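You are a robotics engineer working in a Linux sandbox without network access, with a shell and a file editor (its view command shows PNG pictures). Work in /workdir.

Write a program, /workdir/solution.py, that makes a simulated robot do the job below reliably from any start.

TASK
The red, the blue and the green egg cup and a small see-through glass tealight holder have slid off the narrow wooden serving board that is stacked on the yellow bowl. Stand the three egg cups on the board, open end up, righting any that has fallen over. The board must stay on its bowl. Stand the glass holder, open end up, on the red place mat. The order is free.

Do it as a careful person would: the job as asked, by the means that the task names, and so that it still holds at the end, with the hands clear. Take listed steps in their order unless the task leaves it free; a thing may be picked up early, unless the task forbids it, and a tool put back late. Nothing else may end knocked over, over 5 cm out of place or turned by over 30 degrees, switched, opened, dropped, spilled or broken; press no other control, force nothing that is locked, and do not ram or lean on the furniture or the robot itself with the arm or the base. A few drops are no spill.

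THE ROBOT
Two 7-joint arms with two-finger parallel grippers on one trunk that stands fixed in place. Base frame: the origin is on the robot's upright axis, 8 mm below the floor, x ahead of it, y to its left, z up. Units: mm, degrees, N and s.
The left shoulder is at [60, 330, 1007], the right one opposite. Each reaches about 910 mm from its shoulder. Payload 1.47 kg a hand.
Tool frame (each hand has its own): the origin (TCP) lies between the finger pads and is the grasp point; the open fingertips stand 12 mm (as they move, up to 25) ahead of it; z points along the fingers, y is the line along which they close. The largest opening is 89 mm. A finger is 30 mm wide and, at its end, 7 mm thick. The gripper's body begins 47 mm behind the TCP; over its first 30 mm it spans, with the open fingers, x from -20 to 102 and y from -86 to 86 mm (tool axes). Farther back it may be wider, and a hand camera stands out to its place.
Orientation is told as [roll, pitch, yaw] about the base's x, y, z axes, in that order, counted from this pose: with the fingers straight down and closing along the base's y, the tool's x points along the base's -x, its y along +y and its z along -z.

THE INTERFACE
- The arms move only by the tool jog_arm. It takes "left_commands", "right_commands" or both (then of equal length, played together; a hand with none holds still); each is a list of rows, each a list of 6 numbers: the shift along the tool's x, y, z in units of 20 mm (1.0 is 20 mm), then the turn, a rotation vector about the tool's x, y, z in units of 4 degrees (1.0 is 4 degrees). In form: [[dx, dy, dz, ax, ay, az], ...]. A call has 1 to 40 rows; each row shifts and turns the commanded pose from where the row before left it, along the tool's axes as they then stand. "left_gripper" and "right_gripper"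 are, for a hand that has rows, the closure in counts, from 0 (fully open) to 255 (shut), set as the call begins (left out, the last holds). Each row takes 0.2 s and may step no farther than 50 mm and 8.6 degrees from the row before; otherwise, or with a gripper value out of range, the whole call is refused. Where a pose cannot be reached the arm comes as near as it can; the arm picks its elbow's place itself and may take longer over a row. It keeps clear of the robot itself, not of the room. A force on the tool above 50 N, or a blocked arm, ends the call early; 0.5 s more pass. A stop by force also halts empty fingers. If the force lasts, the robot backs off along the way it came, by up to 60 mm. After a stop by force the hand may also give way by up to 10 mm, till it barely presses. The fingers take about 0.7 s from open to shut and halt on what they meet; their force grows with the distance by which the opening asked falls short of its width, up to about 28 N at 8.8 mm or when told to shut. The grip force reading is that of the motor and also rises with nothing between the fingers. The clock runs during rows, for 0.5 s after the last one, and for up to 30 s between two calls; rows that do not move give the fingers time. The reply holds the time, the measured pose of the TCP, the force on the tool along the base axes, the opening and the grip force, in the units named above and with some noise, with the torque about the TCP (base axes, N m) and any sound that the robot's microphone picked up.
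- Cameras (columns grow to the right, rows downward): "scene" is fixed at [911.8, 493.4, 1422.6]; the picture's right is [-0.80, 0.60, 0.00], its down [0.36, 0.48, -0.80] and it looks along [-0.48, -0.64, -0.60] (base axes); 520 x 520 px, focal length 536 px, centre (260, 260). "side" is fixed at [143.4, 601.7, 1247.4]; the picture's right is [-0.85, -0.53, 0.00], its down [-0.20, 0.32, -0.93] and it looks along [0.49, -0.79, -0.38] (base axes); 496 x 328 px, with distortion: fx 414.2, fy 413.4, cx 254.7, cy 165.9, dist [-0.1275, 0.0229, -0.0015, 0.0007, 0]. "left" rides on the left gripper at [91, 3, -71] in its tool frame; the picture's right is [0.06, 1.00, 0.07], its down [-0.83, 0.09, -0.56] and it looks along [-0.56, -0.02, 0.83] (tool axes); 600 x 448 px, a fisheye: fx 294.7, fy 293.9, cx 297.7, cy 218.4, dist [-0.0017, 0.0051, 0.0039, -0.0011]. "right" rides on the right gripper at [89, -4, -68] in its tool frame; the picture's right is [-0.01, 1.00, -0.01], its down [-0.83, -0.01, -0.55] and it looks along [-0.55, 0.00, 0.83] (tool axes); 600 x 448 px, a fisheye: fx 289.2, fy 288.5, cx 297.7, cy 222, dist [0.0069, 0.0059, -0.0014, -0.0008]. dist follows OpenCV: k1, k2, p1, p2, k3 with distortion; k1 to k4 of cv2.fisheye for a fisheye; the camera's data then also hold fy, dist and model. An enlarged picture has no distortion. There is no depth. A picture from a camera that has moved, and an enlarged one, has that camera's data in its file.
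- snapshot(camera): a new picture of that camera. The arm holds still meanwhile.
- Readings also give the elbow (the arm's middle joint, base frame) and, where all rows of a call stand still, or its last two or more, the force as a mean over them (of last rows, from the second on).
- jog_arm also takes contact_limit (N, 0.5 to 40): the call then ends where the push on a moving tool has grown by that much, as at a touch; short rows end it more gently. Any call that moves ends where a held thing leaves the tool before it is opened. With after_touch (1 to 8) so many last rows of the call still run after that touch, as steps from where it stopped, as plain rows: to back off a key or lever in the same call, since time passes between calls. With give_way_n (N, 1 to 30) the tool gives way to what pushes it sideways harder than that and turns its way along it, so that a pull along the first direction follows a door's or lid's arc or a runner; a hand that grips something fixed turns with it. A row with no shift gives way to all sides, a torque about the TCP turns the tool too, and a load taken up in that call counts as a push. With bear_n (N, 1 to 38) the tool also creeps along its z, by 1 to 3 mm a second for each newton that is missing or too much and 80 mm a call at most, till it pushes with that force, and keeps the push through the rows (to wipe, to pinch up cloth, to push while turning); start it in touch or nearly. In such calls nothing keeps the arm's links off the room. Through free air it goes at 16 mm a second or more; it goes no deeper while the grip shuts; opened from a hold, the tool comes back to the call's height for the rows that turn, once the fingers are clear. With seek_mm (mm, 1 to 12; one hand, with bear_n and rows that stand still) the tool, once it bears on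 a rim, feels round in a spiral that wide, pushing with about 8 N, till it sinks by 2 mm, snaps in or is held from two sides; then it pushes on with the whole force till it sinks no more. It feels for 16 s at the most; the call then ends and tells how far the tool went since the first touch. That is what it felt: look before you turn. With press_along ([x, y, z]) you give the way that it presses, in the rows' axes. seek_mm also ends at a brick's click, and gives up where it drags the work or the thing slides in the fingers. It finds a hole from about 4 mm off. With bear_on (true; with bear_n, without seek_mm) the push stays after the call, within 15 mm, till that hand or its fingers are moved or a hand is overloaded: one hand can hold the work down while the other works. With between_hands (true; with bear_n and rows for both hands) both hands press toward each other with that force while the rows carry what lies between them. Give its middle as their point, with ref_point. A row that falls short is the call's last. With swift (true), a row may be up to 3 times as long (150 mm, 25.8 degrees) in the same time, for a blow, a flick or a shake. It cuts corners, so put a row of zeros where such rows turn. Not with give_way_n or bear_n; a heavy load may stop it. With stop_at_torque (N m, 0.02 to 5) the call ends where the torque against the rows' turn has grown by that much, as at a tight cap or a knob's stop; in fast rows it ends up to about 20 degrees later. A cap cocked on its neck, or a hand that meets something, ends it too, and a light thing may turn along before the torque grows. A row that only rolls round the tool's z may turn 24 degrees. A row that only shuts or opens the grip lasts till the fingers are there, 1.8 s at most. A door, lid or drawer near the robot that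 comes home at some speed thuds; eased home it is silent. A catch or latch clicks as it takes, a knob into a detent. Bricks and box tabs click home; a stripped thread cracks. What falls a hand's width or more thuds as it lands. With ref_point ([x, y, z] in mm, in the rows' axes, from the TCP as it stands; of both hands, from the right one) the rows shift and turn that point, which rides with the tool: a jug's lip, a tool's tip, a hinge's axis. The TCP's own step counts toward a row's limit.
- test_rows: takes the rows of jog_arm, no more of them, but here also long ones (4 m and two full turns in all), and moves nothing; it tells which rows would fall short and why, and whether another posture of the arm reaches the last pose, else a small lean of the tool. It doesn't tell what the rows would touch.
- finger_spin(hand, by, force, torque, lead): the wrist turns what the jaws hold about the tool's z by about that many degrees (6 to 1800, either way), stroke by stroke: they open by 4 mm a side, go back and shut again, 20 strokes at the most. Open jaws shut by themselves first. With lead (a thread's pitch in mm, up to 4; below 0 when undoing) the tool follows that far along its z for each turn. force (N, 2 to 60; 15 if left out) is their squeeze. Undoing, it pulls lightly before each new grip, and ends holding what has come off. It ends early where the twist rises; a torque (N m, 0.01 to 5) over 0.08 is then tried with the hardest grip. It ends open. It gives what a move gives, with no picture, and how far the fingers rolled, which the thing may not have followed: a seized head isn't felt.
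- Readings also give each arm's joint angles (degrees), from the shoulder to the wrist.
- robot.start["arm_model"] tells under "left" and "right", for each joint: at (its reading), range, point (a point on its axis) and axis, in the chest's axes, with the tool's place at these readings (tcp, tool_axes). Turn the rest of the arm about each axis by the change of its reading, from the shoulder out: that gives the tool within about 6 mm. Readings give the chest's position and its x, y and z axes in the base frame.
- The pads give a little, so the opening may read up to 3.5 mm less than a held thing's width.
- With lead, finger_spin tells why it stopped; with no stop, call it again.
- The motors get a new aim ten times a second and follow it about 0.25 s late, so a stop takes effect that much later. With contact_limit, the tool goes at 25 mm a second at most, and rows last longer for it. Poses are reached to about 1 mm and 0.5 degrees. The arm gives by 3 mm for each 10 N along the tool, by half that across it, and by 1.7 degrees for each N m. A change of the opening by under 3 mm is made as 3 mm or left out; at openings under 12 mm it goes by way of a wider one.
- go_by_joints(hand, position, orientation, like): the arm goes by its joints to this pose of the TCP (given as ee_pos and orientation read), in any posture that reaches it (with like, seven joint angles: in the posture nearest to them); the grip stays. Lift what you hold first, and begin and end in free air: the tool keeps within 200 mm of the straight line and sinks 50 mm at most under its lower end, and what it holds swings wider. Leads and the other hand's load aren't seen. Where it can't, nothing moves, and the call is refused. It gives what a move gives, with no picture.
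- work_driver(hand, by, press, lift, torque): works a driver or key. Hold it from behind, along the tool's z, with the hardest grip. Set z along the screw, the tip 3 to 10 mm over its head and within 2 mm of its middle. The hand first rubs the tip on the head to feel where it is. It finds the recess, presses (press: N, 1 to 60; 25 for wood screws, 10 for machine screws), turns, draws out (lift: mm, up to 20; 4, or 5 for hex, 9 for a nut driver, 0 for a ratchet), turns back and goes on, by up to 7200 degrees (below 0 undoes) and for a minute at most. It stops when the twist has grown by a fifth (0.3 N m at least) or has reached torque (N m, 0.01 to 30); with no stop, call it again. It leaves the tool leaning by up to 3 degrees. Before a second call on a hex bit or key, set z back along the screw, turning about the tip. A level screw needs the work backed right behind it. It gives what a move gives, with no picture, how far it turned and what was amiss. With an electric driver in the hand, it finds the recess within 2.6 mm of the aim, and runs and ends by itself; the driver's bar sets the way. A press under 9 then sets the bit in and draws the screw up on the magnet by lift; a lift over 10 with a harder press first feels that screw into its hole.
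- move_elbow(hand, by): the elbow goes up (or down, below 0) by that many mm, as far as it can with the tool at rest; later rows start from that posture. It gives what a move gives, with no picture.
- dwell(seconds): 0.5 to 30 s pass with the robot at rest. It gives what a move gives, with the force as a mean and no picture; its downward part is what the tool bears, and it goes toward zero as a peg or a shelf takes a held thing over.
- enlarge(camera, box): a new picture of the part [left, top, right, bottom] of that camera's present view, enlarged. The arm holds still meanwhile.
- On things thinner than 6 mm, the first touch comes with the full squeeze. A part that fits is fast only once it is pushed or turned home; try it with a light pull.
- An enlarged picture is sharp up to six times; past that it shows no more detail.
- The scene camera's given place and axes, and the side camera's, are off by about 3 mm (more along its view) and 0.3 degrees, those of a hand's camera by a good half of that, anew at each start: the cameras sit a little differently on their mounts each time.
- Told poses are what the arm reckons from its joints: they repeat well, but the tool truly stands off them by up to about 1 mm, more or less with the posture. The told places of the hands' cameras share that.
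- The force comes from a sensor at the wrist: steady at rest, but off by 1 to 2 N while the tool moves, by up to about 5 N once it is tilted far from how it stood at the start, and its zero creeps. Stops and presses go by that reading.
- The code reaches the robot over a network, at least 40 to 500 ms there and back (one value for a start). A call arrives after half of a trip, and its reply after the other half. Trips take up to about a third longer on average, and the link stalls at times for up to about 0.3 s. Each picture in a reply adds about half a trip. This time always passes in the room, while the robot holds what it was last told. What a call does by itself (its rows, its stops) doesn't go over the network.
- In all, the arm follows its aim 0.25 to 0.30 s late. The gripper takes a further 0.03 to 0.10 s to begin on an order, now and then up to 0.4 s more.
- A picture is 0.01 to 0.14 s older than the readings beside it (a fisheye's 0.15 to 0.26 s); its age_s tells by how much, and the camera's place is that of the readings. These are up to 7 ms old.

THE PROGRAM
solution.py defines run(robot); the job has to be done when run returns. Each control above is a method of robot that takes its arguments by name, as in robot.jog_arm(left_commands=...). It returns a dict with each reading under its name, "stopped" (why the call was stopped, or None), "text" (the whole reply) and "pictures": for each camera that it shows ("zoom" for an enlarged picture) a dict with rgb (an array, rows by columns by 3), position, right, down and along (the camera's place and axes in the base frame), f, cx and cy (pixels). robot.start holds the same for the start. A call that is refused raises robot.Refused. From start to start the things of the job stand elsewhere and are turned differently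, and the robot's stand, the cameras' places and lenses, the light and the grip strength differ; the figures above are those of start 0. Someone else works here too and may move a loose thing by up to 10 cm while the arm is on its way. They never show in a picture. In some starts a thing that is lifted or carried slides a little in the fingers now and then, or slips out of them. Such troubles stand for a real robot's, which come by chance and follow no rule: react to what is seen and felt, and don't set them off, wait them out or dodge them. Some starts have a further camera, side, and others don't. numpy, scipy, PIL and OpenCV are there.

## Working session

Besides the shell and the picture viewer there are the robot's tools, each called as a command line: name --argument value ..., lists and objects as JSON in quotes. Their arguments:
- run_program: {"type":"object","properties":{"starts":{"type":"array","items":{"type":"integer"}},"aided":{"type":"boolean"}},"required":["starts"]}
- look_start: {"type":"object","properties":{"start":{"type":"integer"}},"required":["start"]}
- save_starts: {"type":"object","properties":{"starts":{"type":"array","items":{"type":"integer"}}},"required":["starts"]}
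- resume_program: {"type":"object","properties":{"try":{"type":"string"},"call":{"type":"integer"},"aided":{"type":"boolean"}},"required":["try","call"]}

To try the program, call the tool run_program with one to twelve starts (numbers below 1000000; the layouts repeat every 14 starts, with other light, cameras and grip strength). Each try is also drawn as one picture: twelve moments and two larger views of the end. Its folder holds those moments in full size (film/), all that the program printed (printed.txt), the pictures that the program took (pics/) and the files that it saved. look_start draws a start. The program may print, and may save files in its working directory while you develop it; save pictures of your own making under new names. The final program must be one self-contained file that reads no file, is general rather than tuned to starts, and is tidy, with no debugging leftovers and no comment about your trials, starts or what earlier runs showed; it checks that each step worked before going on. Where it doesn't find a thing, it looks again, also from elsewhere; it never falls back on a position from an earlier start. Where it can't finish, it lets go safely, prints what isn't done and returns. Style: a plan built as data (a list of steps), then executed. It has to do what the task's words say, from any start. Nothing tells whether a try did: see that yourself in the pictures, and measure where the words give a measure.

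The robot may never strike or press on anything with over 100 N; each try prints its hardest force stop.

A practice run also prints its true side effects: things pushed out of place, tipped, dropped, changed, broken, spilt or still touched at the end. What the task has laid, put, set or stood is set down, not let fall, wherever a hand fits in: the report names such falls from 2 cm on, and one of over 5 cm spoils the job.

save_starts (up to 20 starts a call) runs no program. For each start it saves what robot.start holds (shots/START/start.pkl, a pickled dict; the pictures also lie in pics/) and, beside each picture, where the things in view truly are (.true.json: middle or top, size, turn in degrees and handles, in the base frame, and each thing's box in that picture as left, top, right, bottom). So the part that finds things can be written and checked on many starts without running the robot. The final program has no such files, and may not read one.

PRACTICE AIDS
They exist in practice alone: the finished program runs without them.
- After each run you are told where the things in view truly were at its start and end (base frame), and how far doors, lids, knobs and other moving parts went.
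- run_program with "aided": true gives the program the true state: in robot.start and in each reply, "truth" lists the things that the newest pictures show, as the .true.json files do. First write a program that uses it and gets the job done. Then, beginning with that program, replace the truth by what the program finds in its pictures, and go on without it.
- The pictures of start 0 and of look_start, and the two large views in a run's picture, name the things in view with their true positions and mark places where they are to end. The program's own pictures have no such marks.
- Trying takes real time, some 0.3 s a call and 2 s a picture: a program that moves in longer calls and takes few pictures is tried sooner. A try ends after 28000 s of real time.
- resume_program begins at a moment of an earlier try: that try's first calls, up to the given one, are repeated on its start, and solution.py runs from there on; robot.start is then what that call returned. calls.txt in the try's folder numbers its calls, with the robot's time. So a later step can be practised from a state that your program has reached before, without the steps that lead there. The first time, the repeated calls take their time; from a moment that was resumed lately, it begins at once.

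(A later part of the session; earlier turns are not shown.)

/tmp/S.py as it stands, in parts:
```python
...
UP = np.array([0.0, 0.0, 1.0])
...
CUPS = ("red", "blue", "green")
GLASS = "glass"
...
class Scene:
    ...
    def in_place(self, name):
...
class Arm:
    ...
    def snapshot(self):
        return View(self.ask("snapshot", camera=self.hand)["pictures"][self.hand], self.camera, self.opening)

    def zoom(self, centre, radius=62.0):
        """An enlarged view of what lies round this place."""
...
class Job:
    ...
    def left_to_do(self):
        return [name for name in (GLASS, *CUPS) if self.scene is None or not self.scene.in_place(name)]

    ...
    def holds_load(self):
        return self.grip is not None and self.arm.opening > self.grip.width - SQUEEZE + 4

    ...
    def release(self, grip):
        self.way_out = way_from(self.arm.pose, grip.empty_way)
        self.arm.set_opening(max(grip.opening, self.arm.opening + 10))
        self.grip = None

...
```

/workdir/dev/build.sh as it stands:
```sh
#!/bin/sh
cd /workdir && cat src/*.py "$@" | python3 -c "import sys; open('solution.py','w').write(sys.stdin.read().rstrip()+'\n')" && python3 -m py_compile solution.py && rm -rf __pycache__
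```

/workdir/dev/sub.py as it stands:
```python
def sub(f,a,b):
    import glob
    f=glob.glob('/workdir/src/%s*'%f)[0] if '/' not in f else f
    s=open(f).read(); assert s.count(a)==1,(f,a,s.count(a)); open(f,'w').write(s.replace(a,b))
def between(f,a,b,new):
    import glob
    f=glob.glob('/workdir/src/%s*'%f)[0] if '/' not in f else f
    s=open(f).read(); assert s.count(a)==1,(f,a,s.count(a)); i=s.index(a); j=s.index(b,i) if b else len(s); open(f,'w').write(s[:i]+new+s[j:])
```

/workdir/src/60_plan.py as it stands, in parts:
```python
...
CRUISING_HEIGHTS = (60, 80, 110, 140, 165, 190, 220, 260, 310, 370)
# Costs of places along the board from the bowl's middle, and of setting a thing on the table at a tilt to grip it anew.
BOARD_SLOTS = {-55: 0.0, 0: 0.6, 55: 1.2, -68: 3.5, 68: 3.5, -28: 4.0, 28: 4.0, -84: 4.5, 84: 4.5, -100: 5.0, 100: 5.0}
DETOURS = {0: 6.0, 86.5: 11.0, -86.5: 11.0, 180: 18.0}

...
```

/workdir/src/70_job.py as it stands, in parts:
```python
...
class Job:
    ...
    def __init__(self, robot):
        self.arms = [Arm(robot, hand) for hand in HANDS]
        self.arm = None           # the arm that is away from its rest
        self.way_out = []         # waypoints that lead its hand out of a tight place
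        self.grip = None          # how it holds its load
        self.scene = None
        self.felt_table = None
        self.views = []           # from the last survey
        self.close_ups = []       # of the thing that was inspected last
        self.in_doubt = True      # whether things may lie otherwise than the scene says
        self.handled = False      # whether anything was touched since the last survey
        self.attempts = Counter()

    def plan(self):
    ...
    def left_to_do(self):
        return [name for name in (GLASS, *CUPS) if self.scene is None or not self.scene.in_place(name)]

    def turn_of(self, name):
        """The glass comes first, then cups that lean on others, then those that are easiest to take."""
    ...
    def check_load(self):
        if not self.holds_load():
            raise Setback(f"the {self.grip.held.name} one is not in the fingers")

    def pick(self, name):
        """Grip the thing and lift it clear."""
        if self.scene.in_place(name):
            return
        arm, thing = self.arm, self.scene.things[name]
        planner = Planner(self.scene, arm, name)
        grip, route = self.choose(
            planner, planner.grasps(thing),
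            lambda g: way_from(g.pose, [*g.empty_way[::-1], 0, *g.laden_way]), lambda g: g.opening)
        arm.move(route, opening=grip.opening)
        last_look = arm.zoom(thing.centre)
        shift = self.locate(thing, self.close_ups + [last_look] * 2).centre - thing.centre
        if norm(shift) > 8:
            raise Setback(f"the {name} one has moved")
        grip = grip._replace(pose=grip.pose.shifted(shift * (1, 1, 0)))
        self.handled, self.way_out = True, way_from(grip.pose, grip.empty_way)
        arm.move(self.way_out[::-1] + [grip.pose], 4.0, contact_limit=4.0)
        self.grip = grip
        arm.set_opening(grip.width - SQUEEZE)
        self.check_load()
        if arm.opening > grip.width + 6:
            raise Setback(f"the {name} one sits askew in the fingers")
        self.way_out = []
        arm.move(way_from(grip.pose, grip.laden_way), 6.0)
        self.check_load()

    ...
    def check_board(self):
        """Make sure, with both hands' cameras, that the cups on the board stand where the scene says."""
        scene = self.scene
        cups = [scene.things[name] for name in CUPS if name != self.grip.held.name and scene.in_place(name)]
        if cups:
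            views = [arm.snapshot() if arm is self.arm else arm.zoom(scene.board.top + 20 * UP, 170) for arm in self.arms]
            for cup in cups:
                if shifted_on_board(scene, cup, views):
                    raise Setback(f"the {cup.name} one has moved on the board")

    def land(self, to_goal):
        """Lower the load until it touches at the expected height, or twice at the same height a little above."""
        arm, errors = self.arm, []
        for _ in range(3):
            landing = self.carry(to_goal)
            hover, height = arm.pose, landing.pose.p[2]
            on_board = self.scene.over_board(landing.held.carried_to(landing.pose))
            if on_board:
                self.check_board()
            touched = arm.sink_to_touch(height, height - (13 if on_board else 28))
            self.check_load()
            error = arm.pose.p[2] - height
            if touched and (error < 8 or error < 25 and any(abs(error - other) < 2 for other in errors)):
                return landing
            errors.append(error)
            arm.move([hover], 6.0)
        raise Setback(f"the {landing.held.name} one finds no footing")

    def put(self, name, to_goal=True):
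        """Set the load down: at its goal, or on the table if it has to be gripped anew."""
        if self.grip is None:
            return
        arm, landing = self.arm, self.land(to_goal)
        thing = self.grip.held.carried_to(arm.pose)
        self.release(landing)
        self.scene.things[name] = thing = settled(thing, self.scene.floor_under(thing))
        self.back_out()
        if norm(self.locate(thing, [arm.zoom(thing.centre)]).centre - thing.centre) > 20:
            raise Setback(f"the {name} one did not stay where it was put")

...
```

```bash
cd /workdir && cat src/44_cups.py
```

```text
def cup_colours(logs, background, vividness=0.7):
    """How surely each pixel shows each cup's glaze, from 0 to 1. vividness is the red cup's lead in redness."""
    red, green, blue = np.moveaxis(logs, -1, 0)
    warmth = redness(background)
    return {"red": ramp(red - green - warmth, 0.4 * vividness, 0.8 * vividness),
            "blue": ramp(blue - red, 0.1, 0.35) * ramp(blue - green, 0, 0.12) * ramp(background[0] - red, 0.15, 0.4),
            "green": (ramp(green - red + warmth, 0.08, 0.2) * ramp(green - blue, 0.15, 0.35)
                      * ramp(background[0] - red, 0.25, 0.5))}


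class Patch:
    """The part of a view round one thing, seen square on, with its edges."""

    def __init__(self, view, thing, cell, hidden=None, margin=32):
        self.eye, self.range = view.position, norm(thing.centre - view.position)
        self.axes = rotation(swing(view.axes[:, 2], thing.centre - view.position)) @ view.axes
        self.cell, self.half = cell, int((thing.radius + margin) / cell)
        span = np.arange(-self.half, self.half + 1) * cell
        grid = plane_grid(thing.centre, self.axes[:, 1], self.axes[:, 0], span, span)
        self.logs, self.seen = view.sample(view.logs, grid)
        if hidden is not None:
            covered = hidden(cv2.resize(grid, (30, 30)), self.eye, thing.name)
            self.seen &= cv2.resize(np.float32(covered), self.seen.shape) < 0.3
        self.openness = self.seen[norm(grid - thing.centre) < thing.radius + 6].mean()
        self.edges = edge_field([view], grid, 1) * self.seen[..., None]

    def project(self, points):
        q = (points - self.eye) @ self.axes
        return np.float32(q[..., :2] / np.maximum(q[..., 2:], 1) * self.range / self.cell + self.half)

    def edge_support(self, thing):
        """How much of the thing's contour and of the rings that face the camera lies on edges of the picture."""
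        rings = thing.rings(24)
        pixels = self.project(rings)
        height = (self.eye - thing.centre) @ thing.axis
        front, behind = (cv2.convexHull(part.reshape(-1, 2))[:, 0] for part in (pixels[1:], pixels[:2]))
        if height < thing.outline[1, 1]:
            front, behind = behind, front
        cover = self.inside(front)
        total = self.along(front) + self.along(behind, 1 - cover)
        if abs(height) > thing.half_height:
            total += self.along(pixels[-1 if height > 0 else 0], cv2.erode(cover, None, iterations=2))
        if height > thing.half_height:
            crease, lip = self.project(rings[-2:] - WALL * unit(rings[-1] - rings[-1].mean(0)))
            total += self.looks_into(thing) * (self.along(lip) + 0.7 * self.along(crease, self.inside(lip)))
        return total * self.cell / 300

    def looks_into(self, thing):
        """How well the camera sees into the thing's open end, from 0 to 1."""
        return ramp(((self.eye - thing.centre) @ thing.axis - thing.half_height) / self.range, 0.15, 0.45)

    def inside(self, loop):
        return cv2.fillConvexPoly(np.zeros(self.seen.shape, np.uint8), np.int32(loop.round()), 1)

    def along(self, loop, shown=None):
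        """The length in cells over which a closed line follows edges, where it is shown."""
        sides = np.roll(loop, -1, 0) - loop
        points = loop[:, None] + sides[:, None] * np.float32([[0.12], [0.38], [0.62], [0.88]])
        edges = cv2.remap(self.edges, points, None, cv2.INTER_LINEAR)
        if shown is not None:
            edges *= cv2.remap(shown, points, None, cv2.INTER_NEAREST)[..., None]
        x, y = sides.T
        wanted = np.stack([x * x - y * y, -2 * x * y], 1) / (norm(sides)[:, None] + 1e-6)
        return float((np.maximum((edges * wanted[:, None]).sum(2), 0) * norm(edges)).mean(1).sum())


class CupPatch(Patch):
    """A patch round a cup, whose colours speak for (+1) or against (-1) the cup being there."""

    def __init__(self, view, cup, cell, hidden=None, margin=32):
        super().__init__(view, cup, cell, hidden, margin)
        logs, seen = self.logs, self.seen
        shown = logs[seen] if seen.any() else logs[0]
        background = np.median(shown[shown[:, 1] >= np.median(shown[:, 1])], 0)
        vividness = np.percentile(redness(logs - background) * seen, 96)
        colours = cup_colours(logs, background, np.clip(vividness, 0.55, 0.85))
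        murky = (ramp(np.median(shown[:, 0]) - logs[..., 0], 0.3, 0.6)
                 * ramp(np.median(redness(shown)) - redness(logs), -0.03, 0.05))
        doubt = np.max([murky, *colours.values()], 0)
        self.own = colours[cup.name] * seen
        disc = cv2.getStructuringElement(cv2.MORPH_ELLIPSE, (int(6 / cell) | 1,) * 2)
        filled = ndimage.binary_fill_holes(cv2.morphologyEx(self.own, cv2.MORPH_CLOSE, disc) > 0.5)
        self.evidence = np.float32(np.maximum(self.own - (1 - self.own) * (1 - 0.85 * doubt), 1.5 * filled - 1) * seen)

    def silhouette(self, rings):
        pixels = (16 * self.project(rings)).round().astype(np.int32)
        mask = np.zeros(self.evidence.shape, np.uint8)
        for part in (pixels[:2], pixels[1:]):
            cv2.fillConvexPoly(mask, cv2.convexHull(part.reshape(-1, 2)), 255, cv2.LINE_AA, 4)
        return cv2.erode(mask, None).astype(np.float32) / 255

    def support(self, rings):
        return float(self.silhouette(rings).ravel() @ self.evidence.ravel()) * self.cell ** 2 / 1500


def clearest(patches):
    return sorted(patches, key=lambda patch: patch.range / (patch.openness + 0.01))[:4]


def outlined(patches, thing):
    """The thing's edge support for each patch that shows it."""
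    return sum(patch.edge_support(thing) for patch in patches) / max(sum(patch.openness for patch in patches), 0.5)


def support(patches, cup, by_edges=False):
    rings = cup.rings()
    return sum(patch.support(rings) + (patch.edge_support(cup) if by_edges else 0.0) for patch in patches)


def likeness(patches, cup):
    """How well the cup's outline matches the colour in the patches: 1 at best, near 0 for other things."""
    inside = outside = area = 0.0
    for patch in patches:
        mask = patch.silhouette(cup.rings())
        around = cv2.dilate(mask, np.ones((int(20 / patch.cell) | 1,) * 2, np.uint8)) - mask
        inside += (mask * (patch.evidence > 0.1)).sum() * patch.cell ** 2
        outside += (around * patch.own).sum() * patch.cell ** 2
        area += (mask * patch.seen).sum() * patch.cell ** 2
    return (inside - outside) / max(area, 700)


def refine_cup(patches, cup, floor, resize=False, by_edges=False, effort=250):
    """Shift and turn the cup until its outline fits best; it keeps touching the floor's height, if any."""
    def varied(q):
        trial = replace(cup, centre=cup.centre + q[:3], axis=unit(cup.axis + cup.axes[:, :2] @ q[3:5]))
        if resize:
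            trial = replace(trial, outline=CUP_OUTLINE * np.clip(q[5], 0.94, 1.06))
        return trial

    def score(q):
        trial = varied(q)
        gap = 0.0 if floor is None else trial.rings()[..., 2].min() - floor
        return support(patches, trial, by_edges) - 0.004 * len(patches) * math.hypot(gap, 1)

    steps = np.array([3, 3, 3, 0.25, 0.25] + [0.03] * resize) / (1 + by_edges)
    q, best = maximise(score, [0.0] * 5 + [cup.radius / CUP_OUTLINE[-1, 0]] * resize, steps, effort)
    return varied(q), best


def fit_cup(patches, cup, floor, by_edges=False):
    """The pose and size of a cup near its given place, whichever way up it is."""
    axes = [UP, -UP] + [unit(level(h) + UP * rise) for rise, step in ((0, 45), (1.1, 90), (-1.1, 120))
                        for h in np.arange(0, 360, step) * DEG]
    trials = [refine_cup(patches, replace(cup, axis=axis), floor, effort=70) for axis in axes]
    shortlist = trials[:2] + sorted(trials[2:], key=lambda t: -t[1])[:3]
    trials = [refine_cup(patches, trial, floor) for trial, _ in shortlist]
    if by_edges:
        starts = [cup] + [trial for trial, _ in trials] + [replace(t, axis=a) for (t, _), a in zip(trials, axes[:2])]
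        trials = [refine_cup(patches, settled(start, floor), floor, True, True, 200) for start in starts]
        # The lines inside an open end always find some edges by chance.
        trials = [(trial, score - 0.18 * sum(patch.looks_into(trial) * patch.openness for patch in patches))
                  for trial, score in trials]
    return refine_cup(patches, max(trials, key=lambda t: t[1])[0], floor, True, by_edges, 400)[0]


def lying_axis(thing, heading):
    """The axis of a thing that lies on its side, on its rim and its widest part near the foot."""
    rise, run = thing.outline[-1] - thing.outline[thing.outline[:2, 0].argmax()]
    return unit(level(heading) + UP * rise / run)


def settled(thing, floor):
    """The thing in the resting pose that it is nearly in."""
    if floor is None:
        return thing
    for axis in (UP, -UP, lying_axis(thing, heading_of(thing.axis))):
        if angle_between(axis, thing.axis) < 11 * DEG:
            return replace(thing, axis=axis).resting_on(floor)
    return thing.resting_on(floor)


def fit_cup_at(views, scene, name, place):
    """The cup that best explains what the views show near this place, and how well it does, from 0 to 1."""
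    cup = Vessel(name, place, UP, CUP_OUTLINE)
    for _ in range(2):
        floor = scene.floor_under(cup)
        cup = cup if floor is None else cup.resting_on(floor)
        patches = clearest(CupPatch(view, cup, 1.3, scene.hidden if floor else None) for view in views)
        cup, moved = fit_cup(patches, cup, floor), cup.centre
        if norm(cup.centre - moved) < 10:
            break
    match = likeness(patches, cup) * ramp(outlined(patches, cup), 0.1, 0.35)
    return settled(replace(cup, outline=CUP_OUTLINE), floor), match


def find_cup(views, colours, scene, name):
    """The cup of this colour on the table, on the board or in the bowl, or None."""
    cell = 4.0
    glaze = [np.float32(cup_colours(v.logs, c)[name]) for v, c in zip(views, colours)]
    grids = np.array([work_grid(scene.table + height, cell) for height in (22, 50, 80, 108)])
    scores = []
    for grid in grids:
        tint = mean_over(views, glaze, grid, 3) ** 2
        blob = cv2.GaussianBlur(tint, (0, 0), 11 / cell) - 1.6 * cv2.GaussianBlur(tint, (0, 0), 30 / cell)
        possible = (read_map(scene.top, grid) > 0) & (read_map(scene.clutter, grid) < 110)
        if scores:
            possible = (scene.board.margin(grid) > 0) | (scene.bowl.distance(grid) < 0)
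        scores.append(blob * possible)
    best, found = 0.38, None
    for centre, _ in peaks(np.array(scores), grids, 5, 45):
        cup, match = fit_cup_at(views, scene, name, centre)
        if match > best and norm(cup.centre - centre) < 40:
            best, found = match, cup
        if best > 0.55:
            break
    return found


def rim_darkness(views, glass):
    """How dark the top of the glass's wall is in the views, all the way round."""
    ring = circle(glass.radius - 3.3, glass.half_height - 1, 72) @ glass.axes.T
    return float(mean_over(views, [v.dark_lines for v in views], glass.centre + ring[None], min(2, len(views))).mean())


def mirrored(patch, glass):
    """How well the dark in a patch suits the way the glass faces: seen from its foot, its wall mirrors black."""
    within = patch.inside(cv2.convexHull(patch.project(glass.rings()).reshape(-1, 2))[:, 0]) * patch.seen
    if not within.any():
        return 0.0
    light = patch.logs[..., 0]
    dark = np.average(light < np.median(light[patch.seen]) - 0.75, weights=within)
    expected = np.interp(unit(patch.eye - glass.centre) @ glass.axis, (-0.35, 0.0, 0.5, 0.8), (1, -1, -1, 0))
    return (ramp(dark, 0.03, 0.11) - 0.5) * expected * patch.openness


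def fit_glass(views, scene, glass, any_way_up):
    """The glass near its given place, by its contour and its dark rim, and how well it matches the views."""
    patches = clearest(Patch(view, glass, 1.3, scene.hidden) for view in views)
    floor = scene.floor_under(glass) or scene.table

    def score(trial):
        return outlined(patches, trial) + rim_darkness(views, trial)

    def varied(start, q):
        return replace(start, centre=start.centre + np.append(q[:2], 0.0), axis=rotation(q[2] * UP) @ start.axis)

    def refined(start):
        return varied(start, maximise(lambda q: score(varied(start, q)), np.zeros(3), [1.5, 1.5, 0.08], 120)[0])

    axes = (UP, *circle(1.0)[:12]) if any_way_up else (glass.axis,)
    poses, shifts = [replace(glass, axis=axis).resting_on(floor) for axis in axes], block(*[range(-15, 16, 3)] * 2, [0])
    fits = sorted((max((varied(pose, shift) for shift in shifts), key=score) for pose in poses), key=score)[-3:]
    fits = [refined(replace(fit, axis=way * fit.axis)) for fit in fits for way in (1, -1)[:1 + any_way_up]]
    best = max(fits, key=lambda fit: score(fit) + 0.8 * np.mean([mirrored(patch, fit) for patch in patches]))
    return best, score(best)


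def glass_rims(views, colours, scene):
    """Places with a level dark ring through which the table or the mat shows, the clearest first."""
    light = [np.float32(v.logs[..., 1] > c[1] - 0.6) for v, c in zip(views, colours)]
    scored = []
    for rim, roundness in find_rings(views, 31, [scene.table + 57], 6):
        glass = Vessel(GLASS, rim, UP, GLASS_OUTLINE).resting_on(scene.table)
        darkness = max(rim_darkness(views, replace(glass, centre=glass.centre + shift))
                       for shift in block(*[range(-5, 6)] * 2, [0]))
        clear = mean_over(views, light, rim + circle(16.0)[None]).mean()
        scored.append((roundness * darkness * (1.0 if read_map(scene.mat, rim) > 0 else ramp(clear, 0.1, 0.5)), glass))
    return [glass.centre for score, glass in sorted(scored, key=lambda entry: -entry[0]) if score > 0.035]


def glints(views, scene):
    """Places near the bowl or the mat that are as full of edges as a glass on its side."""
    cell = 4.0
    grid = work_grid(scene.table + 32, cell)
    busy = [ramp(cv2.morphologyEx(v.logs, cv2.MORPH_GRADIENT, np.ones((5, 5))).max(2), 0.12, 0.3) for v in views]
    solids = np.min([solid.distance(grid) for solid in scene.solids(GLASS)], 0)
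    agreed = mean_over(views, busy, grid, 3) ** 2 * (solids > 12)
    blob = cv2.GaussianBlur(agreed, (0, 0), 27 / cell) - 1.1 * cv2.GaussianBlur(agreed, (0, 0), 60 / cell)
    near = read_map(ndimage.grey_dilation(scene.mat, 35), grid) > 0
    near |= (scene.board.margin(grid) > -130) & (read_map(ndimage.uniform_filter(scene.clutter, 15), grid) < 70)
    return [place for place, _ in peaks(blob * near * (read_map(scene.top, grid) > 0), grid, 3, 50)]


def find_glass(views, colours, scene):
    """The glass, whichever way up it is, or None."""
    for place in glass_rims(views, colours, scene) + glints(views, scene):
        if read_map(scene.top, place) > 0 and scene.bowl.distance(place) > 20:
            glass, match = fit_glass(views, scene, Vessel(GLASS, place, UP, GLASS_OUTLINE), True)
            if match > 0.6:
                return glass
    return None


def refit_load(scene, view, held):
    """A cup between the pads, in the tool's frame, after it may have slid and turned on them."""
    patch = CupPatch(view, held.carried_to(view.tool), 0.7, scene.hidden)

    def slid(q):
        return replace(held, centre=held.centre + q[:3], axis=rotation(q[3:]) @ held.axis)

    def score(q):
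        cup, change = slid(q).carried_to(view.tool), norm(q * (1, 2, 1, 25, 25, 25))
        return 0.6 * patch.support(cup.rings()) + patch.edge_support(cup) - 0.005 * math.hypot(change, 2)

    shifts = np.arange(-18, 19, 3.0)
    starts = [np.array([x, 0, z, 0, turn * DEG, 0]) for x in shifts for z in shifts for turn in range(-24, 25, 8)]
    fits = [maximise(score, start, [1.5] * 3 + [0.08] * 3, 200)
            for start in [np.zeros(6)] + sorted(starts, key=score)[-5:]]
    q = max(fits, key=lambda fit: fit[1])[0]
    if likeness([patch], slid(q).carried_to(view.tool)) < 0.3:
        return held
    return slid(q * (1, 0, 1, 0, abs(q[4]) > 5 * DEG, 0))


def refit(scene, thing, views, any_way_up):
    """The thing as these close views show it near its given place, or None if one of them does not."""
    if thing.name == GLASS:
        glass, _ = fit_glass(views, scene, thing, any_way_up)
        singles = [fit_glass([view], scene, glass, False) for view in views[-2:]]
        return glass if all(match > 0.7 and norm(fit.centre - glass.centre) < 9 for fit, match in singles) else None
    floor = scene.floor_under(thing)
    patches = [CupPatch(view, thing, 0.8, scene.hidden if floor else None) for view in views]
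    if any_way_up:
        cup = fit_cup(patches, thing, floor, by_edges=True)
    else:
        shifted = (replace(thing, centre=thing.centre + shift) for shift in block(*[range(-14, 15, 2)] * 2, [0]))
        cup = max(shifted, key=lambda trial: support(patches, trial, by_edges=True))
        cup, _ = refine_cup(patches, cup, floor, by_edges=True)
    agreed = all(likeness([patch], cup) > 0.3 for patch in patches if patch.openness > 0.6)
    return settled(cup, floor) if agreed and likeness(patches, cup) > 0.4 else None


def shifted_on_board(scene, cup, views):
    """Whether the views show the cup clearly better at another place on the board than at its given one."""
    patches = [CupPatch(view, cup, 1.6, margin=120) for view in views]
    shifts = block(range(-110, 111, 5), range(-30, 31, 5), [0]) @ scene.board.frame.R.T
    scores = np.array([sum(max(patch.support(cup.rings() + shift), 0) for patch in patches) for shift in shifts])
    return scores.max() > max(scores[norm(shifts) < 11].max() + 0.15, 0.3)


def read_scene(views, table=None):
    """The scene in these views, or None if they lack the bowl, its board or the mat. table is its felt height."""
    rings = find_rings(views, 86, np.arange(760, 930, 10) if table is None else [table + BOWL_HEIGHT], 1)
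    board = find_board(views, rings[0][0]) if rings and rings[0][1] > 0.25 else None
    if board is None:
        return None
    if table is None:
        table = board.top[2] - BOARD_THICKNESS - BOWL_HEIGHT
    board = replace(board, top=np.append(board.top[:2], table + BOWL_HEIGHT + BOARD_THICKNESS))
    rim = fit_bowl(views, np.append(rings[0][0][:2], table + BOWL_HEIGHT - 2))
    colours = [table_colour(view, rim, table) for view in views]
    mat, top = find_mat(views, colours, table), find_table_top(views, rim, table)
    if not mat.any():
        return None
    clutter = map_clutter(views, backgrounds(views, colours, table, mat, top), table, board, top)
    scene = Scene(table, board, Vessel("bowl", rim, UP, BOWL_OUTLINE).resting_on(table), mat, top, clutter)
    for name in (*CUPS, GLASS):
        thing = find_glass(views, colours, scene) if name == GLASS else find_cup(views, colours, scene, name)
        if thing is not None:
            scene.things[name] = thing
    grid = work_grid(table)
    known = scene.board.margin(grid) > -25
    for thing in (scene.bowl, *scene.things.values()):
        known |= norm((grid - thing.centre)[..., :2]) < thing.radius + 26
    clutter = ndimage.grey_opening(np.where(known, 0, clutter), 2)
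    # Thin handles and rails on tall things hardly show, so those get room to spare.
    scene.clutter = np.maximum(clutter, ndimage.grey_dilation(np.where(clutter > 85, 1.25 * clutter, 0), 3))
    return scene
```

```bash
cd /workdir && PYTHONPATH=dev python3 - <<'EOF'
from sub import *
sub('70','''        self.attempts = Counter()
''','''        self.dropped = set()      # what left the fingers without being set down
        self.attempts = Counter()
''')
sub('70','''        return [name for name in (GLASS, *CUPS) if self.scene is None or not self.scene.in_place(name)]
''','''        return [name for name in (GLASS, *CUPS)
                if self.scene is None or name in self.dropped or not self.scene.in_place(name)]
''')
sub('70','''        if not self.holds_load():
            raise Setback''','''        if not self.holds_load():
            self.dropped.add(self.grip.held.name)
            raise Setback''')
sub('70','''        if self.scene.in_place(name):
            return
''','''        if name not in self.left_to_do():
            return
''')
sub('70','''        self.release(landing)
''','''        self.release(landing)
        self.dropped.discard(name)
''')
sub('70','''        """Lower the load until it touches at the expected height, or twice at the same height a little above."""''','''        """Lower the load until it touches at the expected height, or twice at the same height above that."""''')
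sub('70','''            if touched and (error < 8 or error < 25 and any(abs(error - other) < 2 for other in errors)):
''','''            repeated = any(abs(error - other) < 2 for other in errors) and (error < 25 or not on_board)
            if touched and (error < 8 or repeated):
''')
sub('70','''            views = [arm.snapshot() if arm is self.arm else arm.zoom(scene.board.top + 20 * UP, 170) for arm in self.arms]
''','''            middle = scene.board.top + 20 * UP
            views = [arm.snapshot() if arm is self.arm else arm.zoom(middle, 170) for arm in self.arms]
''')
sub('60','''# Costs of places along the board from the bowl's middle, and of setting a thing on the table at a tilt to grip it anew.
BOARD_SLOTS = {-55: 0.0, 0: 0.6, 55: 1.2, -68: 3.5, 68: 3.5, -28: 4.0, 28: 4.0, -84: 4.5, 84: 4.5, -100: 5.0, 100: 5.0}
DETOURS =''','''# Costs of places along the board, by their distance from the bowl's middle toward the arm's side.
BOARD_SLOTS = {-55: 0.0, 0: 0.9, 55: 1.8, -68: 3.5, 68: 3.5, -28: 4.0, 28: 4.0, -84: 4.5, 84: 4.5, -100: 5.0, 100: 5.0}
# Costs of setting a thing on the table to grip it anew, by its tilt there in degrees.
DETOURS =''')
EOF
awk 'length>120 {print FILENAME": "FNR}' src/*.py; cat dev/eval_plan.py
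```

```text
import sys; sys.path.insert(0,'dev')
from data import *
np.set_printoptions(precision=0,suppress=True,linewidth=200,floatmode='fixed')
scenes=pickle.load(open('/tmp/scenes.pkl','rb'))
def desc(pl,g):
    lean,h=lean_and_heading(g.pose.R); R=g.pose.R
    return 'h%.0f t%.0f r%.0f spin%.0f gap%.1f op%.0f'%(h/DEG,math.atan2(R[2,0],-R[2,2])/DEG,math.asin(R[2,1])/DEG,pl.arm.posture(g.pose)[1]/DEG,pl.hand_gap(g.pose,g.opening,pl.name),g.opening-g.width)
for n in (list(map(int,sys.argv[1:])) or sorted(scenes)):
    sc=scenes[n]; robot=types.SimpleNamespace(start=pickle.load(open(f'shots/{n}/start.pkl','rb')))
    arms={h:Arm(robot,h) for h in HANDS}
    for nm in CUPS: sc.things[nm]=replace(sc.things[nm],outline=CUP_OUTLINE).resting_on(sc.table)
    for nm in (GLASS,'green','blue','red') if n!=6 else (GLASS,'red','green','blue'):
        for k in range(4):
            if sc.in_place(nm): break
            t=time.time(); pl=Planner(sc,arms['right' if nm==GLASS else 'left'],nm)
            c,g=next(pl.grasps(sc.things[nm]),(None,None))
            if g is None: print(n,nm,'NO GRASP'); break
            c2,p=next(pl.set_downs(g.held,g.width,g.pose))
            r=pl.route(g.pose.shifted(g.laden_way[-1]),p.pose.shifted(p.laden_way[-1]),g.width,g.held)
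            t0=sc.things[nm].tilt; sc.things[nm]=th=g.held.carried_to(p.pose)
            top=r and round(max(w.p[2] for w in r)-sc.table)
            if c>8 or t0>0.1 or not r or top>200: print(n,nm,'%.0f>%.0f'%(t0/DEG,th.tilt/DEG),'c%.1f'%c,desc(pl,g),g.held.centre[::2],'END' if abs(g.held.axis[1])>.7 else 'w%.0f'%g.width,'=> c%.1f'%c2,desc(pl,p),th.centre,top,r and len(r),'%.0fs'%(time.time()-t),flush=True)
```

```bash
cd /workdir && ls runs | tr '\n' ' '; echo; for d in runs/*; do n=${d##*start}; if [ -f $d/log.txt ] && [ $((n % 14)) -eq 6 ]; then echo "== $d"; grep -n -A6 "pick red" $d/log.txt | cut -c1-200 | head -24; fi; done
```

```text
002_start0 003_start0 004_start0 004_start12 005_start0 006_start10 006_start11 006_start12 006_start13 006_start15 006_start2 006_start3 006_start4 006_start5 006_start6 006_start7 006_start9 007_start5 008_start1 008_start2 008_start3 008_start6 009_start0 009_start10 009_start11 009_start12 009_start13 010_start0 010_start14 010_start28 013_start61 013_start62 013_start63 013_start64 013_start65 013_start66 013_start67 013_start68 013_start69 013_start71 013_start72 013_start74 015_start300 015_start303 015_start305 015_start309 016_start311 016_start315 016_start320 017_start420 017_start421 017_start422 017_start423 017_start424 017_start425 017_start426 017_start428 017_start430 017_start431 017_start432 017_start433 018_start421 018_start423 018_start434 018_start436 018_start437 018_start438 018_start440 018_start443 019_start436 019_start444 019_start445 019_start446 019_start448 019_start450 019_start454 019_start459 019_start460 019_start464 
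== runs/008_start6
22:#52 t119 pick red
23-    p[634.5 417.8 790.8] h-10 t52 r12 w44+19 held[-2.0  0.0 34.0] [ 0.3  0.0 -0.9] gap10.7 top89 cpu3
24-    at [658.0 406.3 768.9] tilt37 err [ 2.0 -1.7 -0.1] tilt 37
25-    opening 40.0
26-#58 t136 put red
27-    load [-2.7  0.0 36.5] [ 0.3  0.0 -0.9] tilt36 err [ 2.0 -2.4 -2.0] tilt 36
28-    p[643.1  24.1 883.7] h-67 t18 r0 w44+19 held[-2.7  0.0 36.5] [ 0.3  0.0 -0.9] gap25.0 top173 cpu0
== runs/013_start62
20:#52 t152 pick red
21-    p[637.5 409.5 794.7] h-18 t40 r-12 w43+19 held[ 0.0  0.0 34.0] [ 0.0 -0.0 -1.0] gap10.4 top102 cpu4
22-    at [660.4 409.5 769.2] tilt37 err [4.4 1.5 0.2] tilt 37
23-    gripped 43.5 [-0.7, 0.5, -0.8] [125.0, -39.2, -139.1, 114.7, -132.1, 7.0, 82.5]
24-    opening 43.5
25-#58 t175 put red
26-    load [-1.3  0.0 33.5] [ 0.0  0.0 -1.0] tilt39 err [2.9 3.5 0.4] tilt 36
== runs/015_start300
== runs/017_start426
20:#51 t135 pick red
21-    p[635.8 410.5 794.8] h-19 t40 r-12 w43+19 held[ 0.0  0.0 34.0] [ 0.0 -0.0 -1.0] gap3.4 top102 cpu2
22-    at [658.5 409.8 769.3] tilt36 err [2.5 1.8 0.3] tilt 37
23-    gripped 29.5 [0.8, -0.9, -0.4] [-35.2, 32.5, 28.7, 133.6, 10.6, -23.8, -46.1]
24-  SETBACK the red one is not in the fingers [635.5 410.3 795.0] 29.5 [-35.2, 32.5, 28.7, 133.6, 10.6, -23.8, -46.1]
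25-    gripped 62.6 [0.5, -0.9, -0.5] [-35.2, 32.5, 28.8, 133.6, 10.6, -23.8, -46.1]
26-    release dz 0.2
--
45:#102 t260 pick red
46-    p[676.3 392.2 778.0] h60 t0 r0 w43+19 held[ 0.0  0.0 16.0] [ 0.0  0.0 -1.0] gap18.4 top101 cpu2
47-    at [672.9 392.9 762.0] tilt0 err [-1.1  2.9 -0.0] tilt 0
48-    gripped 42.1 [0.4, 0.1, 1.3] [-149.6, -54.1, 130.7, 87.8, 45.3, 59.5, 28.8]
49-    opening 42.1
50-#108 t278 put red
51-    load [-2.3  0.0 16.9] [ 0.0  0.0 -1.0] tilt0 err [-0.4  0.9 -1.5] tilt 2
== runs/018_start440
20:#51 t135 pick red
21-    p[637.2 417.4 794.9] h-10 t40 r12 w43+19 held[ 0.0  0.0 34.0] [ 0.1  0.0 -1.0] gap8.9 top101 cpu2
22-    at [657.8 406.6 769.5] tilt37 err [ 1.8 -1.4  0.5] tilt 37
23-    gripped 40.0 [0.2, 0.6, -0.5] [-18.0, 27.4, 6.2, 118.1, 86.0, 23.4, -102.1]
24-    opening 40.0
25-#57 t155 put red
26-    load [-0.4  0.0 37.0] [ 0.1  0.0 -1.0] tilt36 err [ 1.8 -1.7 -1.9] tilt 35
== runs/019_start454
20:#51 t139 pick red
21-    p[634.8 410.0 794.4] h-37 t40 r-24 w44+19 held[ 0.0  0.0 34.0] [ 0.0 -0.0 -1.0] gap5.0 top97 cpu2
22-    at [659.5 409.6 770.6] tilt37 err [3.5 1.6 1.6] tilt 37
23-    gripped 30.8 [-0.2, 0.1, -0.5] [-45.7, 38.6, 40.1, 134.4, 13.3, -30.6, -72.6]
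24-  SETBACK the red one is not in the fingers [635.5 409.8 794.3] 30.8 [-45.7, 38.6, 40.1, 134.4, 13.3, -30.6, -72.6]
25-    gripped 63.6 [-0.4, 0.5, -0.5] [-45.7, 38.6, 40.1, 134.4, 13.3, -30.6, -72.6]
26-    release dz -0.1
--
45:#102 t271 pick red
46-    p[675.7 394.5 778.5] h50 t0 r0 w43+19 held[ 0.0  0.0 16.0] [ 0.0  0.0 -1.0] gap25.4 top101 cpu2
47-    at [672.2 395.1 762.5] tilt0 err [-0.8  2.1  0.5] tilt 0
48-    gripped 39.6 [0.0, 0.1, 0.3] [-33.8, 47.7, 36.0, 88.7, -32.3, 54.4, 62.7]
49-    opening 39.6
50-#108 t290 put red
51-    load [ 0.4  0.0 17.0] [ 0.0  0.0 -1.0] tilt0 err [0.6 0.7 0.4] tilt 0
```

```bash
cd /workdir && dev/build.sh dev/debug.py && df -h /workdir | tail -1
```

```text
/dev/vda        252G  4.7G   77G   6% /
```

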